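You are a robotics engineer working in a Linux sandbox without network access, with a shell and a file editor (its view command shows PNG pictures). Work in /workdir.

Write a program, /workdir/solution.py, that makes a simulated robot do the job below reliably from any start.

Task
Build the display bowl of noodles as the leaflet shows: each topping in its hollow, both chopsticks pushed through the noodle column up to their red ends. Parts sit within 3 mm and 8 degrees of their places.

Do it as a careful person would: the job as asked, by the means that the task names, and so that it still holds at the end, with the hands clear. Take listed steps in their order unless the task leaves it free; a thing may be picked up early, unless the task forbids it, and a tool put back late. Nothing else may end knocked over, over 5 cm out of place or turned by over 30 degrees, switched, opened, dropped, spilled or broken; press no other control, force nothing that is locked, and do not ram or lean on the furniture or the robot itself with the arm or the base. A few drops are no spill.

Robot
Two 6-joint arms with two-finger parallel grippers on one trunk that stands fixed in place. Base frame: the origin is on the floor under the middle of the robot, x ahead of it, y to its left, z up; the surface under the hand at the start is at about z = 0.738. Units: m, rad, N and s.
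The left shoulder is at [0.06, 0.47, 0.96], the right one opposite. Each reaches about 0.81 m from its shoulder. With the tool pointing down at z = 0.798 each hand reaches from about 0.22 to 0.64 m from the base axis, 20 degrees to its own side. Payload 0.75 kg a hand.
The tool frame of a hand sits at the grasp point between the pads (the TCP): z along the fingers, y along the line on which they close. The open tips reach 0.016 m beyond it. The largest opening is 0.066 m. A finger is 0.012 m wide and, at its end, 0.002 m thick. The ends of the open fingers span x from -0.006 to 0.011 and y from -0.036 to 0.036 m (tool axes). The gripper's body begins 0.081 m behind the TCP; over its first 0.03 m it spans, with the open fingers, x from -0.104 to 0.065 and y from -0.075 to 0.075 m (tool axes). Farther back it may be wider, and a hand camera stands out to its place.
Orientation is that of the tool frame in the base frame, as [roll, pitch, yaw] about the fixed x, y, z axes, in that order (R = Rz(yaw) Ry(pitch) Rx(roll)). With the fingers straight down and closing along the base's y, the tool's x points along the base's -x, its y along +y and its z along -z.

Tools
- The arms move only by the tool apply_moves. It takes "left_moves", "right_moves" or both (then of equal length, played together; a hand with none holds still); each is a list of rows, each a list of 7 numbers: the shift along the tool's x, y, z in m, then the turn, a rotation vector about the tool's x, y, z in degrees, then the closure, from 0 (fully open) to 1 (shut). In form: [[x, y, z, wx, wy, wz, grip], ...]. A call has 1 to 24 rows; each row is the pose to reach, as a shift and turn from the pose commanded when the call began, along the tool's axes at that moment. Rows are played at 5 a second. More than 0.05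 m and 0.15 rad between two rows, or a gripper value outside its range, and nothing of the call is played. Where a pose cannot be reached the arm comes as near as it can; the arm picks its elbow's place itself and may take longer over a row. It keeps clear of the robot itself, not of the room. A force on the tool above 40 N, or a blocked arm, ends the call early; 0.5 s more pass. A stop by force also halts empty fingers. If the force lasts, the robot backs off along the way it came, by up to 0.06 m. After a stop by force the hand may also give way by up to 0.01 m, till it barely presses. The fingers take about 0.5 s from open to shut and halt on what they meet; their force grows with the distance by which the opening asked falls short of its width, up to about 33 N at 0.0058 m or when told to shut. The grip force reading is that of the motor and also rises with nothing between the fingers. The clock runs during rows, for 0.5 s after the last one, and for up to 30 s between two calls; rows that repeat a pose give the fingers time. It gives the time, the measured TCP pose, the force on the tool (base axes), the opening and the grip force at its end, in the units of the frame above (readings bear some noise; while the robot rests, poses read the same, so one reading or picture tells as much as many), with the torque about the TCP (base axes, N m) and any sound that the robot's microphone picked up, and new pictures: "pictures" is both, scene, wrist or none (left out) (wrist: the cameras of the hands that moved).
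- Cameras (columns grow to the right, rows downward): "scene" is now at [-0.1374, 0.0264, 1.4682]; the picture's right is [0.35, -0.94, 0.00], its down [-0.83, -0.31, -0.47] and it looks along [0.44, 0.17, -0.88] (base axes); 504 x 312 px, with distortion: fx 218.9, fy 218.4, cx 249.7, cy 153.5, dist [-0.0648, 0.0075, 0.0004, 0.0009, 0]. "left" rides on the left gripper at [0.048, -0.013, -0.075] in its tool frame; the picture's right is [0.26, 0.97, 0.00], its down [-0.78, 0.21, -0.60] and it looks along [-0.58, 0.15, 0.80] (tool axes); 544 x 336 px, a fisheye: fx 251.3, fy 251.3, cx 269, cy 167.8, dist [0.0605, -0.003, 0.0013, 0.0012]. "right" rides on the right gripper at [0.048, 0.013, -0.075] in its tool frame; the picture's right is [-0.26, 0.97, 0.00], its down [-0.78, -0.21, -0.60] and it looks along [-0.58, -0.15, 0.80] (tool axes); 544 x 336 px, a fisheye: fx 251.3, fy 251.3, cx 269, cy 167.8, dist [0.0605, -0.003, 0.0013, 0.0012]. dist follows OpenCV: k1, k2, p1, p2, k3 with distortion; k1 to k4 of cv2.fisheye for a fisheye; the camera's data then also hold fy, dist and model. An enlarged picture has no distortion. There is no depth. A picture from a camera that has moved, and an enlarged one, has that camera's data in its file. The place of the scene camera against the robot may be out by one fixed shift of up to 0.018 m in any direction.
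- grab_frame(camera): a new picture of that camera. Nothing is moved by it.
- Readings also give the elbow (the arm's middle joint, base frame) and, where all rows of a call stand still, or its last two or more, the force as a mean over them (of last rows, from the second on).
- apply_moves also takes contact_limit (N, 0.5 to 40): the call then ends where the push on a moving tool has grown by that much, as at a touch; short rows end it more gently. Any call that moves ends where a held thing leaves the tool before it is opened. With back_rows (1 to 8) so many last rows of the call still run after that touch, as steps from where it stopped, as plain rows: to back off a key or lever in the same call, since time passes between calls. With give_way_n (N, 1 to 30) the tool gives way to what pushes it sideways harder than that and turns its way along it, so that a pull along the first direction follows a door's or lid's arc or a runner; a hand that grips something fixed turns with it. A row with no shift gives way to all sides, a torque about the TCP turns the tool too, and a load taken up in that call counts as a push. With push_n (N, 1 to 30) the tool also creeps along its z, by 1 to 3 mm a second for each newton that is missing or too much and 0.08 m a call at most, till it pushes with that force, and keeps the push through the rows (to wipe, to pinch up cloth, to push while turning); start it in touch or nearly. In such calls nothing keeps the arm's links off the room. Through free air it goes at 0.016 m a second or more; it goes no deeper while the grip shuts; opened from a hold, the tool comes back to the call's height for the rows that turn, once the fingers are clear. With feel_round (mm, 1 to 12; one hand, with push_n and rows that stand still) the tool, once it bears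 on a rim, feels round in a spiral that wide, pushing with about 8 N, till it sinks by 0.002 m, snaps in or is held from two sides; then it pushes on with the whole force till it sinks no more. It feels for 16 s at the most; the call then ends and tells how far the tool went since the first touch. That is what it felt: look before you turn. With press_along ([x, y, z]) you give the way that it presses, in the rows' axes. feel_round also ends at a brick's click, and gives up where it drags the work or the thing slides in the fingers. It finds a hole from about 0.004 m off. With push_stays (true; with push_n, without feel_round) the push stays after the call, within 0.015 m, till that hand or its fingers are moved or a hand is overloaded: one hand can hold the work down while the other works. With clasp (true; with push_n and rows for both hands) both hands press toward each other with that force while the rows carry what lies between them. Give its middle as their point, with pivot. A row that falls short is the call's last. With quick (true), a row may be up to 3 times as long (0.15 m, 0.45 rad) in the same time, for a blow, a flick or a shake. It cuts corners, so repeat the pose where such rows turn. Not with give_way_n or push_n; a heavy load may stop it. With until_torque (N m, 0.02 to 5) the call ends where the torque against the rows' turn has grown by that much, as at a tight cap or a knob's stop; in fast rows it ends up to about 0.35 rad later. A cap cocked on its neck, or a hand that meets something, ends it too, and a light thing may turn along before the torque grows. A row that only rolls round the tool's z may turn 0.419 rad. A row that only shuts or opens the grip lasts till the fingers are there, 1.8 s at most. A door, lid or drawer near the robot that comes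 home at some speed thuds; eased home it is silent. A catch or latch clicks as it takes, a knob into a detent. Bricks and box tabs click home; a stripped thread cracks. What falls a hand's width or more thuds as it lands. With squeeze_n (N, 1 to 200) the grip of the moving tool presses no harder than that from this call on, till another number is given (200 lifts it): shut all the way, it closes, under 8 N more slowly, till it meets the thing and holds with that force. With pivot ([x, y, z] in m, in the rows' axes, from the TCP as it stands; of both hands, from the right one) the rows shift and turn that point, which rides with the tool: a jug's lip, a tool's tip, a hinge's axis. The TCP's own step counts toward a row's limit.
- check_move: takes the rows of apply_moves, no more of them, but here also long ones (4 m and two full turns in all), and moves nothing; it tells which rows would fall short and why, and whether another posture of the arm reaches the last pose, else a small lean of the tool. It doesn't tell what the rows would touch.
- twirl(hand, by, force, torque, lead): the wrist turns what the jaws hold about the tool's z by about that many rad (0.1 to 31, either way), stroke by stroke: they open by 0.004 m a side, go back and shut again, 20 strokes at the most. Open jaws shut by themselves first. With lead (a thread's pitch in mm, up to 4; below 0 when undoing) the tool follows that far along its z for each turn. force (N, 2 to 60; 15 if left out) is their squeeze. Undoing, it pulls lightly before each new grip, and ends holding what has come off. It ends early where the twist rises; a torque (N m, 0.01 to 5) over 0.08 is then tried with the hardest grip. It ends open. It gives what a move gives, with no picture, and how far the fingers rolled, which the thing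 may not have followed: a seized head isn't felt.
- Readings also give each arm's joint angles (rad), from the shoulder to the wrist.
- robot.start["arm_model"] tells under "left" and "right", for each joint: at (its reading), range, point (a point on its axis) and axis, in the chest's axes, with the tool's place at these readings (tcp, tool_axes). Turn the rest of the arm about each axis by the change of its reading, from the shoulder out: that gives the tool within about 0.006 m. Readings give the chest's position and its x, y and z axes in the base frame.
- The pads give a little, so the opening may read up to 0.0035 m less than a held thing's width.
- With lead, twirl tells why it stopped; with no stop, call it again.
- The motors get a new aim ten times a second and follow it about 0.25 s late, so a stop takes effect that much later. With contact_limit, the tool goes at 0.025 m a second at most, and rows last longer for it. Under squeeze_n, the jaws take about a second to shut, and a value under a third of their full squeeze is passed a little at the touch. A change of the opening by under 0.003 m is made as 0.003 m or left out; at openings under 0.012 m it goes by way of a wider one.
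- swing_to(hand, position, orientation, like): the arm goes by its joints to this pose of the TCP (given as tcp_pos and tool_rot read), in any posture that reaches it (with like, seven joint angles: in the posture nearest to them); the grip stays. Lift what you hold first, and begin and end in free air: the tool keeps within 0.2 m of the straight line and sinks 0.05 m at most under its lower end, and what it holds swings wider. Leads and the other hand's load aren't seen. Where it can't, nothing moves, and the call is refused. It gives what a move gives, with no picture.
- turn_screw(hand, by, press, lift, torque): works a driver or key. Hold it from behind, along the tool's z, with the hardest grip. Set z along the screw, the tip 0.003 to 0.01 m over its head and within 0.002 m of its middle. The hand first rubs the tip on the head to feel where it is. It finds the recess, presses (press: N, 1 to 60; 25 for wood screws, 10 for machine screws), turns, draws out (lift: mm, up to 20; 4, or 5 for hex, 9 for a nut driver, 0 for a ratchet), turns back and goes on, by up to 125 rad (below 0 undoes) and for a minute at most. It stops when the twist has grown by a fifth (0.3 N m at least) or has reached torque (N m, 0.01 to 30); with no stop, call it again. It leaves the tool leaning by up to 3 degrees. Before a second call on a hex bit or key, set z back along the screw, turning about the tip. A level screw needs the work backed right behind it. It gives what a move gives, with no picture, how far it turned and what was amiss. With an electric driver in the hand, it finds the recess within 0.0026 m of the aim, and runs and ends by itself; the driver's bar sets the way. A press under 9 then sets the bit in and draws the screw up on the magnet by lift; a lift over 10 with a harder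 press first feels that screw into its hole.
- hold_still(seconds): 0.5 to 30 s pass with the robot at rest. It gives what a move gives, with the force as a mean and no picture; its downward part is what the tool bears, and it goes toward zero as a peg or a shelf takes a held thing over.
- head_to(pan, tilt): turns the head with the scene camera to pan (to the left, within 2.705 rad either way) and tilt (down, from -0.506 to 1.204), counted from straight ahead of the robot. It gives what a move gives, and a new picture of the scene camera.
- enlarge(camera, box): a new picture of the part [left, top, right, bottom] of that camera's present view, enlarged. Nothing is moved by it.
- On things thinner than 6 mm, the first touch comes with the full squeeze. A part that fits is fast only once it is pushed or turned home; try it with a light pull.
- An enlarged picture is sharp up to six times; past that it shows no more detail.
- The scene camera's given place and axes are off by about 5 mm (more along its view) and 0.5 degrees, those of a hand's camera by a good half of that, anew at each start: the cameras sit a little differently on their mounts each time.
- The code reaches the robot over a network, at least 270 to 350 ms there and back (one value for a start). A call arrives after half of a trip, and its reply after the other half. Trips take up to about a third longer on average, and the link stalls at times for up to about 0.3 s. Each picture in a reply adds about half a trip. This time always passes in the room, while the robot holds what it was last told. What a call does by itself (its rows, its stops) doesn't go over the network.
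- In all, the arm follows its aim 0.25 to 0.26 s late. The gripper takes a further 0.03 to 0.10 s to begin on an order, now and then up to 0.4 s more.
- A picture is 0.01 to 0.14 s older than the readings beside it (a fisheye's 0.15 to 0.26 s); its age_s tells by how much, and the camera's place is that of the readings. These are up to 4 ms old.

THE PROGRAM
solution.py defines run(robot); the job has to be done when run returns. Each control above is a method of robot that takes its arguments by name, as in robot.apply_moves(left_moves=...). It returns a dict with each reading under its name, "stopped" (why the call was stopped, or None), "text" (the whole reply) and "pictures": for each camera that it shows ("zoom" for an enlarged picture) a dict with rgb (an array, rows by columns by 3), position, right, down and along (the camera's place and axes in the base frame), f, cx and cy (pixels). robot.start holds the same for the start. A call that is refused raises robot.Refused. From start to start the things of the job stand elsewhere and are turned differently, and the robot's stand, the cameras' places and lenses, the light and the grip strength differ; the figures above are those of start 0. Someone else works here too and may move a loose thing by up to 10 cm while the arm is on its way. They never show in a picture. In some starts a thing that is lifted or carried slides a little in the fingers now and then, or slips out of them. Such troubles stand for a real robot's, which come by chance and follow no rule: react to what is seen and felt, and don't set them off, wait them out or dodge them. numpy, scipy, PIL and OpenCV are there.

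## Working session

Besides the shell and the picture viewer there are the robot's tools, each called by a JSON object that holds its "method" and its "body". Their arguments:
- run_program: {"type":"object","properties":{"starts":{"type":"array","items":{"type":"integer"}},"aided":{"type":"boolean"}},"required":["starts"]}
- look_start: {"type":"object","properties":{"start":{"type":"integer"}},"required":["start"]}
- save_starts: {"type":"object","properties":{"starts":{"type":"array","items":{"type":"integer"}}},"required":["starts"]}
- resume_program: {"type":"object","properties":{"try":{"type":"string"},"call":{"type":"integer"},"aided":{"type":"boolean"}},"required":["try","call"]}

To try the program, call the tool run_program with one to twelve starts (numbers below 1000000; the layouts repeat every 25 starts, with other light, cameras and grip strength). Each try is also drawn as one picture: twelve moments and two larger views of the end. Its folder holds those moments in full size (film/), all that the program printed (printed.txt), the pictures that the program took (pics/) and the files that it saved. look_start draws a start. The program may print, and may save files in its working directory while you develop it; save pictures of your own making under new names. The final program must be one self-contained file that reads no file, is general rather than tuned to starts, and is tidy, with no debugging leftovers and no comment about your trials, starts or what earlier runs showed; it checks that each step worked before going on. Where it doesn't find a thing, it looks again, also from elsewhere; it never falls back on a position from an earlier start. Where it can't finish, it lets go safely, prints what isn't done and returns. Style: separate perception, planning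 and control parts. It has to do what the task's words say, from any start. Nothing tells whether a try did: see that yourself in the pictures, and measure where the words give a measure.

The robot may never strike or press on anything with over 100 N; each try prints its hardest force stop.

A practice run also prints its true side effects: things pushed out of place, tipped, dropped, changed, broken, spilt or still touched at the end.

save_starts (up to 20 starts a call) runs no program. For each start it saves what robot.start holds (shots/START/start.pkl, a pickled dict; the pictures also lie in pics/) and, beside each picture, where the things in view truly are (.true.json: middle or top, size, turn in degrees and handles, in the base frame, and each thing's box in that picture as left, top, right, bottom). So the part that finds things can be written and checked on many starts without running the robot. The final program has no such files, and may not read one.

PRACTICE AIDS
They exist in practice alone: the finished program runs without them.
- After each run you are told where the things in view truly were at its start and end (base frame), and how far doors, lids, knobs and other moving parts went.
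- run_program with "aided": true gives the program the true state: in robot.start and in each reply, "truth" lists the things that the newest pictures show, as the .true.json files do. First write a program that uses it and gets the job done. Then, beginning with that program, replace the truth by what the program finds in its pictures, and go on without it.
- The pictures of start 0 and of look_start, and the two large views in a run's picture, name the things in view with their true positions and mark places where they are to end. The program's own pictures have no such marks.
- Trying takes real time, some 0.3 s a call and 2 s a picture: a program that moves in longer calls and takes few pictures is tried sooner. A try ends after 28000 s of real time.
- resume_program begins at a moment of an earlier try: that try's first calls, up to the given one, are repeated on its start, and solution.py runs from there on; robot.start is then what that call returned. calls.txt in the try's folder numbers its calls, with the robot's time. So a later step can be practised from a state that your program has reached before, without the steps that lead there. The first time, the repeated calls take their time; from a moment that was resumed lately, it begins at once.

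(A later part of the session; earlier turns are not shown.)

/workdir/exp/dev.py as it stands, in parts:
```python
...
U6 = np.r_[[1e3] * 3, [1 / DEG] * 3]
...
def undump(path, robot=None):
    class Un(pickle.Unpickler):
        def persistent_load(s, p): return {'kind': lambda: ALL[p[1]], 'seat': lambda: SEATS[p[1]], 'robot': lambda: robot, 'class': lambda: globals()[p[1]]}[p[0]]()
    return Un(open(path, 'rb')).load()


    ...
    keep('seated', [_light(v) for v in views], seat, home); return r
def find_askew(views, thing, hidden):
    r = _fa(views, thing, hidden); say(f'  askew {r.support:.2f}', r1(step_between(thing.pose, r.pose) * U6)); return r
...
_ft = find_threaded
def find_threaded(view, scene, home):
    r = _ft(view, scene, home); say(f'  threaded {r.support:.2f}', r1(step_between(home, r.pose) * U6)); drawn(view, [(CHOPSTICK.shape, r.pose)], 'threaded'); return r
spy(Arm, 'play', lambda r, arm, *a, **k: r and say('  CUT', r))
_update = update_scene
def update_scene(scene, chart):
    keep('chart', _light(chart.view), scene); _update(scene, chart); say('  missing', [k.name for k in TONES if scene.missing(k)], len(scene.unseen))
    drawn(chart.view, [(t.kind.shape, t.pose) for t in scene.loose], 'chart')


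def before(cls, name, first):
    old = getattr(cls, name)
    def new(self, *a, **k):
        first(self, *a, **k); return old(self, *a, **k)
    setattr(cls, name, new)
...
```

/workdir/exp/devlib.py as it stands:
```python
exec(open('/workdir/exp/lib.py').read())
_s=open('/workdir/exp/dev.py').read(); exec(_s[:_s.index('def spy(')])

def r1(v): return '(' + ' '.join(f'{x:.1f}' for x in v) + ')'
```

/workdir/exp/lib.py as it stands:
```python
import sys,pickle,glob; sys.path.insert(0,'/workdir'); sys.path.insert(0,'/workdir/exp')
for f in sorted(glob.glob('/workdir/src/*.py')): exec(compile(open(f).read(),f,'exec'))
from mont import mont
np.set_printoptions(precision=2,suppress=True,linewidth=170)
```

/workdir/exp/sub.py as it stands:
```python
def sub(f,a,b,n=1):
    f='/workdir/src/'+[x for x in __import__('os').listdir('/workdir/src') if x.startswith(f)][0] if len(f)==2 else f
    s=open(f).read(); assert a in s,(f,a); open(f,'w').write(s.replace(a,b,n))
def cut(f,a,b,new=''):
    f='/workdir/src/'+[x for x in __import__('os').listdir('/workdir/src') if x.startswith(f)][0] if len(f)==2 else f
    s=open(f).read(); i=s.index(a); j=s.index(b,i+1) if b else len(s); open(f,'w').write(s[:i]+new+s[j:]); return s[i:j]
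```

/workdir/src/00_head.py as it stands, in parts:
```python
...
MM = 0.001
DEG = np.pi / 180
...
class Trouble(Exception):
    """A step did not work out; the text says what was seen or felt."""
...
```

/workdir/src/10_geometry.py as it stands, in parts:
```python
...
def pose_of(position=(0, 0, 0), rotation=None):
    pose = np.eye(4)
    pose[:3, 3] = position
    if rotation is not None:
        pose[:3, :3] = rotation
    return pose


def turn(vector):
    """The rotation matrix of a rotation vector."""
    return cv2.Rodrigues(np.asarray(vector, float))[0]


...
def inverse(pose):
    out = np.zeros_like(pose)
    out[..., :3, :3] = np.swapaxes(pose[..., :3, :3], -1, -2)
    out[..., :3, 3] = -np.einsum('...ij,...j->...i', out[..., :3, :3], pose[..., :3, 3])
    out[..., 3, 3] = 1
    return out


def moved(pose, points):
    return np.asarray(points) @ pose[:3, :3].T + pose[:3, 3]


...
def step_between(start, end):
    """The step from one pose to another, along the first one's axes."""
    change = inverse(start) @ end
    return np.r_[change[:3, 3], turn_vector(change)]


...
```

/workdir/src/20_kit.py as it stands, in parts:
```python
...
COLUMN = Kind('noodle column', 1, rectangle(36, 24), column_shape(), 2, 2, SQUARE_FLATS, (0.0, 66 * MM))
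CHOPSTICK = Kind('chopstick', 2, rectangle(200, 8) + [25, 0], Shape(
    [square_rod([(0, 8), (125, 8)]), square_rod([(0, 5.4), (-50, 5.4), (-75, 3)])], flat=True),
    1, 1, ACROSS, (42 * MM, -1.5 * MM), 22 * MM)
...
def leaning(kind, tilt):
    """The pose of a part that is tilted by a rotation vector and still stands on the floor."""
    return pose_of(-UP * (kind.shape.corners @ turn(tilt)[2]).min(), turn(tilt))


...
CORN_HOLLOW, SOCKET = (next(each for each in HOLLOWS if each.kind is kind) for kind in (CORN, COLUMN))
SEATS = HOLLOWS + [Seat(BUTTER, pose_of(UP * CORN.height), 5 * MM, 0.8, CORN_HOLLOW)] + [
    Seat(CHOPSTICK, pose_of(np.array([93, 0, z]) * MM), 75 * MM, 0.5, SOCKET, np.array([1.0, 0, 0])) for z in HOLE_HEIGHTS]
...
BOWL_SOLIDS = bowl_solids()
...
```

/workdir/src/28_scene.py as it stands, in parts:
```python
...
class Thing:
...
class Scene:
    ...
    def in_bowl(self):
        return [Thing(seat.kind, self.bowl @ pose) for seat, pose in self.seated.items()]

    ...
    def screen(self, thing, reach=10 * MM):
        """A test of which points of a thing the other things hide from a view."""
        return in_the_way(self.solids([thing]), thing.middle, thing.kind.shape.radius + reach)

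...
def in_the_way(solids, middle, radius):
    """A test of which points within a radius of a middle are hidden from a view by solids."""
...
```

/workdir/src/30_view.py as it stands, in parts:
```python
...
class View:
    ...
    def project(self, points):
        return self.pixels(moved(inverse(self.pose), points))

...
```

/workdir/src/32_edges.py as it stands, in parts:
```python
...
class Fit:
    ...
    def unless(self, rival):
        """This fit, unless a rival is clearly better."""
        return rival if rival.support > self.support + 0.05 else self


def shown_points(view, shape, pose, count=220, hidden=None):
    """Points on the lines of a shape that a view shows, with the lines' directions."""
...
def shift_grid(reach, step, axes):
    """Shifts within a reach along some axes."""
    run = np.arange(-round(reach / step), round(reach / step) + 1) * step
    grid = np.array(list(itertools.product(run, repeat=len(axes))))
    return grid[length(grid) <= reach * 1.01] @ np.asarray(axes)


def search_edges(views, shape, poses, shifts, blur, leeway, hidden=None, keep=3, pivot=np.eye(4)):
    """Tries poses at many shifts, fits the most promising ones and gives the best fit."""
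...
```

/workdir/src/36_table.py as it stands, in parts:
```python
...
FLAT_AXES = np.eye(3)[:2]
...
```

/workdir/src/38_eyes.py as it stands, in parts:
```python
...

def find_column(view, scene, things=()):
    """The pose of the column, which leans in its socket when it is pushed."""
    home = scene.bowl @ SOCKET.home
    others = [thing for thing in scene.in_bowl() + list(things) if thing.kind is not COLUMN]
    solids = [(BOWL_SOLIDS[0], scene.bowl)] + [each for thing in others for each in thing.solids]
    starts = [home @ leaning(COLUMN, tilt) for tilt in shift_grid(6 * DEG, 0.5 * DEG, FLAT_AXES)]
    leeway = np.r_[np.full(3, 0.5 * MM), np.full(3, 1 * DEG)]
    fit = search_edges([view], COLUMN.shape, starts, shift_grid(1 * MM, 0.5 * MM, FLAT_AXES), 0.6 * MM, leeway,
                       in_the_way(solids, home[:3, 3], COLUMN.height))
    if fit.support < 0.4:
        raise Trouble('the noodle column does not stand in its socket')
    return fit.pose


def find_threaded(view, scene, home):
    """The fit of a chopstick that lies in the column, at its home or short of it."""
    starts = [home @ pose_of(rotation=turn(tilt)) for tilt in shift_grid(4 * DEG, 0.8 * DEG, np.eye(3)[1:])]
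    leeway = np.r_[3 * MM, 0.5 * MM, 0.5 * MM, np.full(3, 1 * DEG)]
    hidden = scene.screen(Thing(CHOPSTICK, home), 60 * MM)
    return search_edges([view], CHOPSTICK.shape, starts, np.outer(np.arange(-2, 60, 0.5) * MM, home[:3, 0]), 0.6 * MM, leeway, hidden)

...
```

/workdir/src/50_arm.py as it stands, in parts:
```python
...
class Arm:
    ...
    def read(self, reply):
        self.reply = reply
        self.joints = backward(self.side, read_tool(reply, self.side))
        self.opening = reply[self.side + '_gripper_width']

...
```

View /tmp/m.png

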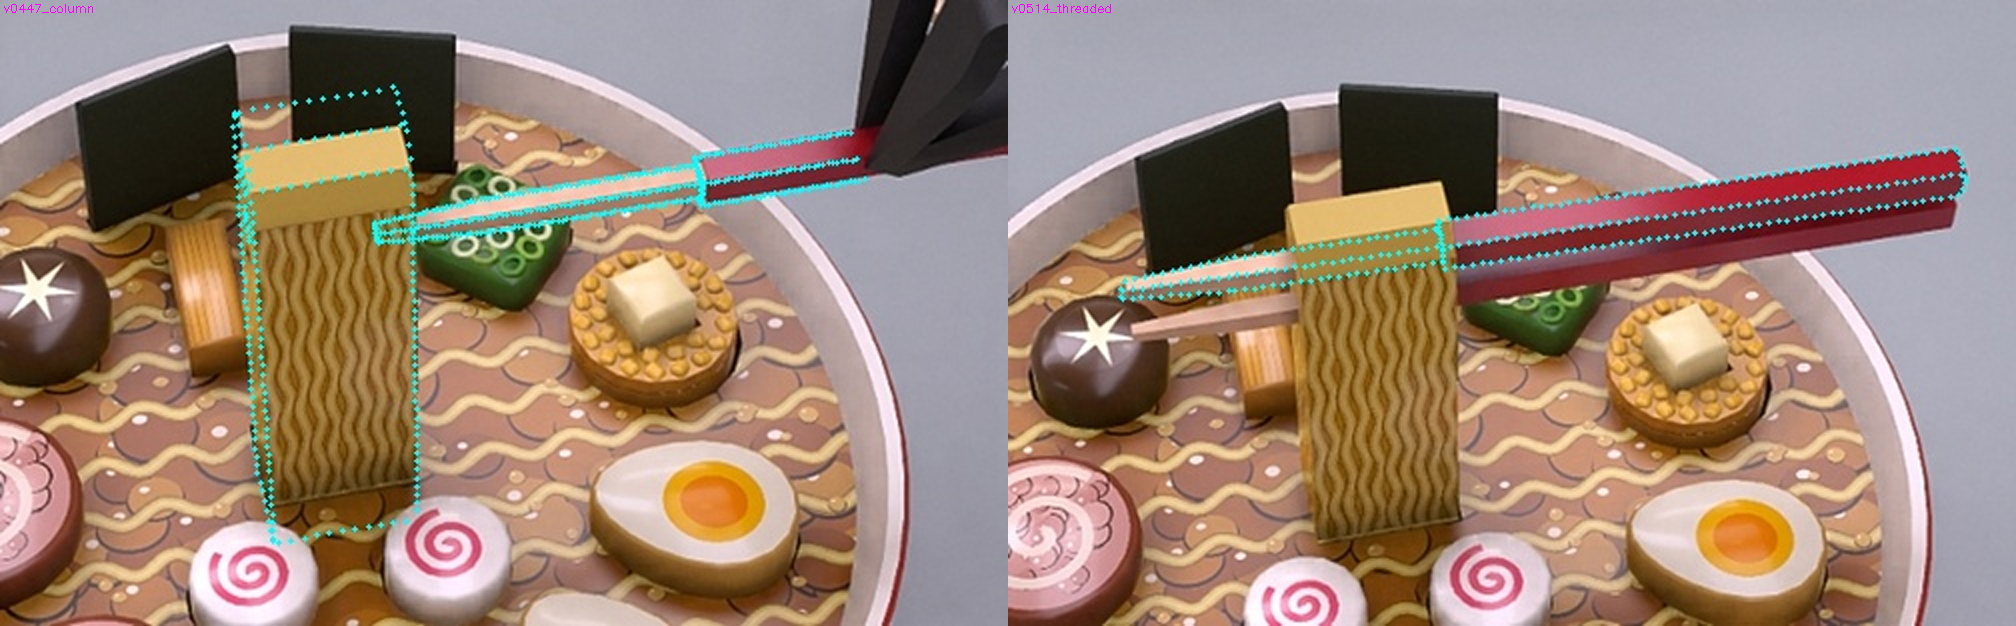

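```bash
cd /workdir && cat > /tmp/e.py <<'E'
exec(open('/workdir/exp/sub.py').read())
cut('38', 'def find_column(', 'def find_threaded(', '''def find_column(view, scene, things=()):
    """The pose of the column, which leans in its socket when it is pushed."""
    def fit(tilts):
        leeway = np.r_[np.full(3, 0.5 * MM), np.full(3, 1 * DEG)]
        return search_edges([view], COLUMN.shape, [home @ leaning(COLUMN, tilt) for tilt in tilts],
                            shift_grid(0.5 * MM, 0.5 * MM, FLAT_AXES), 0.6 * MM, leeway, hidden)

    home = scene.bowl @ SOCKET.home
    others = [thing for thing in scene.in_bowl() + list(things) if thing.kind is not COLUMN]
    solids = [(BOWL_SOLIDS[0], scene.bowl)] + [each for thing in others for each in thing.solids]
    hidden = in_the_way(solids, home[:3, 3], COLUMN.height)
    tilts = shift_grid(6 * DEG, 0.5 * DEG, FLAT_AXES)
    sideways = np.abs(tilts[:, 0]) > 2.2 * DEG
    best = fit(tilts[~sideways]).unless(fit(tilts[sideways]))
    if best.support < 0.4:
        raise Trouble('the noodle column does not stand in its socket')
    return best.pose


''')
E
python3 /tmp/e.py
cat > exp/t_c5.py <<'E'
exec(open('/workdir/exp/devlib.py').read())
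import glob,time
ims=[]
for f in sorted(glob.glob('/workdir/runs/022_start17/d*_column.pkl'))+sorted(glob.glob('/workdir/runs/021_start17/d047*_column.pkl')):
    view, scene, part = undump(f)
    sticks=[Thing(CHOPSTICK, part)] if part is not None else []
    home = scene.bowl @ SOCKET.home
    p=find_column(view,scene,sticks); s=step_between(home,p)*U6
    print(f[-16:-11],r1(s),end='; ')
    if part is None:
        seat=SEATS[16+(SEATS[16] in scene.seated)]; fit=find_threaded(view,scene,p@seat.home); print(r1(step_between(p@seat.home,fit.pose)*U6),r1(np.sqrt(np.diag(fit.spread))*U6)); k=4
        im = cv2.resize(np.ascontiguousarray(view.rgb[..., ::-1]),None,fx=k,fy=k,interpolation=cv2.INTER_CUBIC)
        for sh,T in ((COLUMN.shape,p),(CHOPSTICK.shape,fit.pose)):
            for q in view.project(moved(T, shown_points(view, sh, T, 400)[0])): cv2.circle(im, tuple(np.round(q*k+(k-1)/2).astype(int).tolist()), 1, (255,255,0), -1)
        ims.append(im[250:750,150:])
cv2.imwrite('/tmp/m.png',np.vstack(ims))
E
python3 exp/t_c5.py
```

```text
d0441 (-0.1 0.5 0.2 -0.2 -0.1 0.4); d0447 (0.4 -0.2 0.1 -0.3 0.1 0.4); d0450 (0.3 0.4 1.2 -0.2 -3.6 -0.2); d0453 (0.6 -0.2 0.8 -0.4 -1.9 0.6); d0456 (0.6 -0.2 1.4 -0.3 -3.9 0.1); d0459 (0.6 -0.2 1.5 -0.6 -3.9 0.0); d0462 (0.0 -0.6 1.0 -0.6 -2.6 0.0); d0465 (0.5 -0.2 1.4 -0.3 -3.8 -0.0); d0473 (-0.0 0.4 -0.0 0.2 -0.0 0.3); (-1.4 -0.7 -0.6 0.1 -0.6 -1.7) (0.7 0.3 0.4 0.9 0.7 0.6)
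d0484 (-0.4 0.0 -0.0 0.4 0.1 0.2); d0488 (-0.1 -0.1 0.1 0.3 -0.3 0.2); d0491 (-0.0 0.4 0.2 0.7 -0.2 0.2); d0494 (0.5 -0.2 1.3 0.2 -3.9 0.1); d0497 (0.5 -0.2 1.3 0.2 -3.9 0.1); d0500 (0.2 0.4 1.2 0.7 -3.7 -0.1); d0503 (0.5 -0.2 1.3 0.3 -3.9 0.1); d0506 (0.7 -0.2 0.8 0.3 -2.6 0.5); d0514 (-0.5 0.0 0.1 -0.2 0.1 0.2); (-1.4 -0.5 -0.5 0.1 -0.8 -2.3) (0.7 0.3 0.4 0.9 0.7 0.6)
d0470 (0.4 0.4 1.5 -1.8 -4.0 -0.2); d0473 (0.7 -0.1 1.9 -2.4 -4.2 0.0); d0476 (0.3 0.5 1.6 -2.6 -3.9 -0.2); 
```

View /tmp/m.png

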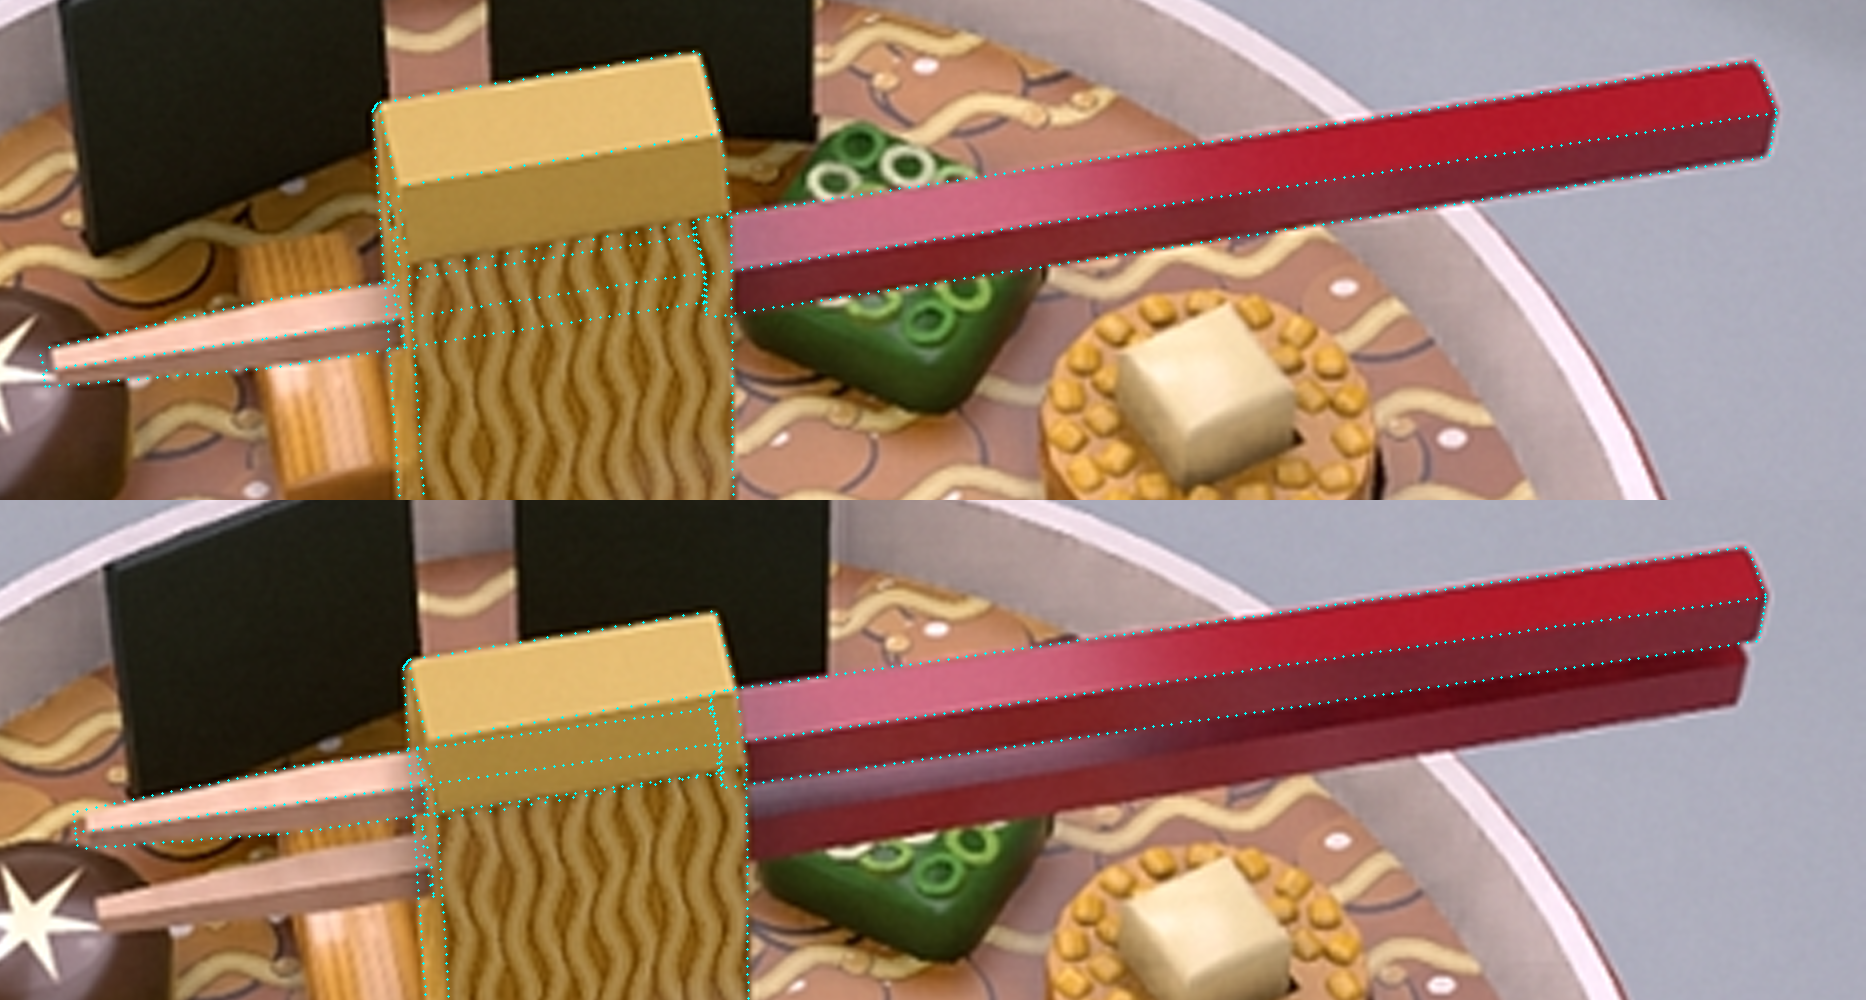

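```bash
cd /workdir && cat > /tmp/e.py <<'E'
exec(open('/workdir/exp/sub.py').read())
cut('38', 'def find_threaded(', 'def find_askew(', '''def find_threaded(view, scene, home):
    """The fit of a chopstick that lies in the column with its red end drooping, at its home or short of it."""
    hole, fits = pose_of((-18 * MM, 0, 0)), []
    leeway = np.r_[3 * MM, 0.5 * MM, 0.5 * MM, 1 * DEG, 0.2 * DEG, 1 * DEG]
    hidden = scene.screen(Thing(CHOPSTICK, home), 60 * MM)
    for yaw in np.arange(-3, 3.1, 0.75) * DEG:
        start = home @ hole @ pose_of(rotation=turn([0, 1.6 * DEG, yaw])) @ inverse(hole)
        shifts = np.outer(np.arange(-2, 50, 0.5) * MM, start[:3, 0])
        fits.append(search_edges([view], CHOPSTICK.shape, [start], shifts, 0.6 * MM, leeway, hidden))
    return max(fits, key=lambda fit: fit.support)


''')
E
python3 /tmp/e.py; sed -i "s#for f in sorted.*#for f in ['/workdir/runs/022_start17/d0473_column.pkl','/workdir/runs/022_start17/d0514_column.pkl','/workdir/runs/019_start17/d0457_column.pkl']:#" exp/t_c5.py; python3 exp/t_c5.py
```

```text
d0473 (-0.0 0.4 -0.0 0.2 -0.0 0.3); (-0.1 -0.8 -0.5 0.0 1.5 -0.0) (0.5 0.3 0.4 0.9 0.2 0.2)
d0514 (-0.5 0.0 0.1 -0.2 0.1 0.2); (-0.1 -0.5 -0.1 0.0 1.5 -0.9) (0.5 0.3 0.4 0.9 0.2 0.3)
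d0457 (0.1 0.4 0.0 0.1 0.0 1.1); (24.6 1.7 -1.6 0.1 1.6 2.4) (0.4 0.3 0.4 0.9 0.2 0.2)
```

```bash
cd /workdir && cat exp/mock.py; cat exp/lint.py; nproc; cat runs/022_start17/calls.txt | tail -12
```

```text
# kinematic mock: real head pictures of a survey log, stubbed wrist perception (crash test only)
import os,sys; os.makedirs('/tmp/mock',exist_ok=True); os.system('rm -f /tmp/mock/*'); os.chdir('/tmp/mock')
exec(open('/workdir/exp/lib.py').read())
S=int(sys.argv[1]); log=pickle.load(open(f'/workdir/runs/010_start{S}/log.pkl','rb'))
def pics(tag): return [list(e[2]['pictures'].values())[0] for e in log if tag in (e[2].get('tag'),e[-1] if isinstance(e[-1],str) else 0) and e[2].get('pictures')]
class Mock:
    class Refused(Exception): pass
    def __init__(s): s.start=log[0][2]; s.T={}; s.w={h:.066 for h in SIDES}; s.t=0; s.width=0; s.M=mosaic(View(pics('raw')[-1]),pics('tile'))
    def rep(s,**k):
        r=dict(stopped=None,time=round(s.t),**k)
        for h,T in s.T.items(): r.update({h+'_tcp_pos':T[:3,3],h+'_tool_rot':Rotation.from_matrix(T[:3,:3]).as_euler('xyz'),h+'_gripper_width':s.w[h],h+'_force':[0,0,0]})
        return r
    def swing_to(s,hand,position,orientation): s.T[hand]=pose_of(position,Rotation.from_euler('xyz',orientation).as_matrix()); return s.rep()
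    def head_to(s,**k): return s.rep()
    hold_still=check_move=head_to
    def grab_frame(s,camera): return s.rep(pictures={camera:pics('raw')[-1]})
    def enlarge(s,camera,box):
        if camera!='scene': return s.rep(pictures={'zoom':pics('finger')[0]})
        w=View(pics('raw')[-1]); r=w.rays(np.reshape(box,(2,2)).astype(float)); r=r[:,:2]/r[:,2:]; f=504/(r[1,0]-r[0,0]); c=-r[0]*f
        g=np.stack(np.meshgrid(np.arange(504),np.arange(313)),-1); p={k:v for k,v in pics('raw')[-1].items() if k in('position','right','down','along')}
        return s.rep(pictures={'zoom':dict(p,rgb=s.M.colours((g-c)/f*s.M.focal+s.M.centre).clip(0,255).astype(np.uint8),f=f,cx=c[0],cy=c[1])})
    def apply_moves(s,pictures=None,**k):
        for h in SIDES:
            if h+'_moves' in k:
                R=np.array(k[h+'_moves']); assert len(R)<=24 and np.isfinite(R).all(); P=[np.eye(4)]+[step_pose(r[:6]*[1,1,1,DEG,DEG,DEG]) for r in R]
                D=np.array([step_between(a,b) for a,b in zip(P,P[1:])]); assert length(D[:,:3]).max()<.05 and length(D[:,3:]).max()<.15
                s.T[h]=s.T[h]@P[-1]; s.w[h]=s.width if R[-1,6]==1 else .066*(1-R[-1,6]); s.t+=.85+.2*len(R)
        return s.rep()
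lag=lambda side,j,w:0*j
def stub(n,f):
    old=getattr(HandEye,n); cnt=[0]
    def new(*a,**k):
        cnt[0]+=1
        if cnt[0]%7==1: old(*a,**k)
        return f(*a,**k)
    setattr(HandEye,n,new)
stub('find_fingers',lambda e:True); stub('find_bowl',lambda e,v,n,sc,*a:Fit(sc.bowl,50,np.eye(6))); stub('find_standing',lambda e,v,t,*a,**k:Fit(t.pose,.9,np.eye(6)))
stub('find_held',lambda e,v,k,p,*a:Fit(p,.9,np.eye(6)*1e-8))
_a,_b=find_seated,find_askew
find_seated=lambda v,s,p,h:(_a(v,s,p,h),Fit(p,.9,np.eye(6)))[1]; find_askew=lambda v,t,h:(t.kind is FISH and _b(v,t,h),Fit(t.pose,.9,np.eye(6)))[1]
Head.find_bowl=lambda *a:None; Hands.inspect=lambda *a:None
m=Mock(); exec(open('/workdir/exp/dev.py').read()); exec(open('/workdir/exp/%s.py'%(sys.argv[2:]+['x4'])[0]).read())
before(Hands,'pick',lambda h,t:setattr(m,'width',t.hold.width-.001)); before(Hands,'drag',lambda h,t:setattr(m,'width',.008))
snap=keep=drawn=lambda *a:None
run(m); os.system('tail -25 trace.txt | cut -c1-200')
import ast,builtins,symtable,re,sys
src=open('/workdir/solution.py').read(); g={}; exec(src,g)
def walk(t):
    for s in t.get_symbols():
        if t.get_name()!='top' and s.is_global() and s.is_referenced() and s.get_name() not in g and not hasattr(builtins,s.get_name()): print('undefined',t.get_name(),s.get_name())
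        if len(sys.argv)>1 and t.get_type()=='function' and s.is_local() and not s.is_referenced() and s.get_name() not in ('_','self','.0') and not any(s.get_name() in c.get_identifiers() for c in t.get_children()): print('unused local',t.get_name(),s.get_name())
    for c in t.get_children(): walk(c)
walk(symtable.symtable(src,'s','exec'))
if len(sys.argv)>1:
    for n in set(re.findall(r'(?:def|class) (\w+)',src))|set(re.findall(r'^ *([A-Z_]+) =',src,re.M))|set(re.findall(r'self\.(\w+) =',src)):
        if len(re.findall(r'\b'+n+r'\b',src))<2 and n not in ('run',): print('unused',n)
    print('long lines',[i+1 for i,l in enumerate(src.split('\n')) if len(l)>125])
2
503 1059.6 s enlarge
504 1067.9 s apply_moves
505 1068.2 s enlarge
506 1069.3 s enlarge
507 1076.1 s apply_moves
508 1077.6 s apply_moves
509 1079.4 s apply_moves
510 1082.7 s apply_moves
511 1086.0 s apply_moves
512 1086.4 s grab_frame
513 1086.9 s enlarge
514 1088.5 s enlarge
```

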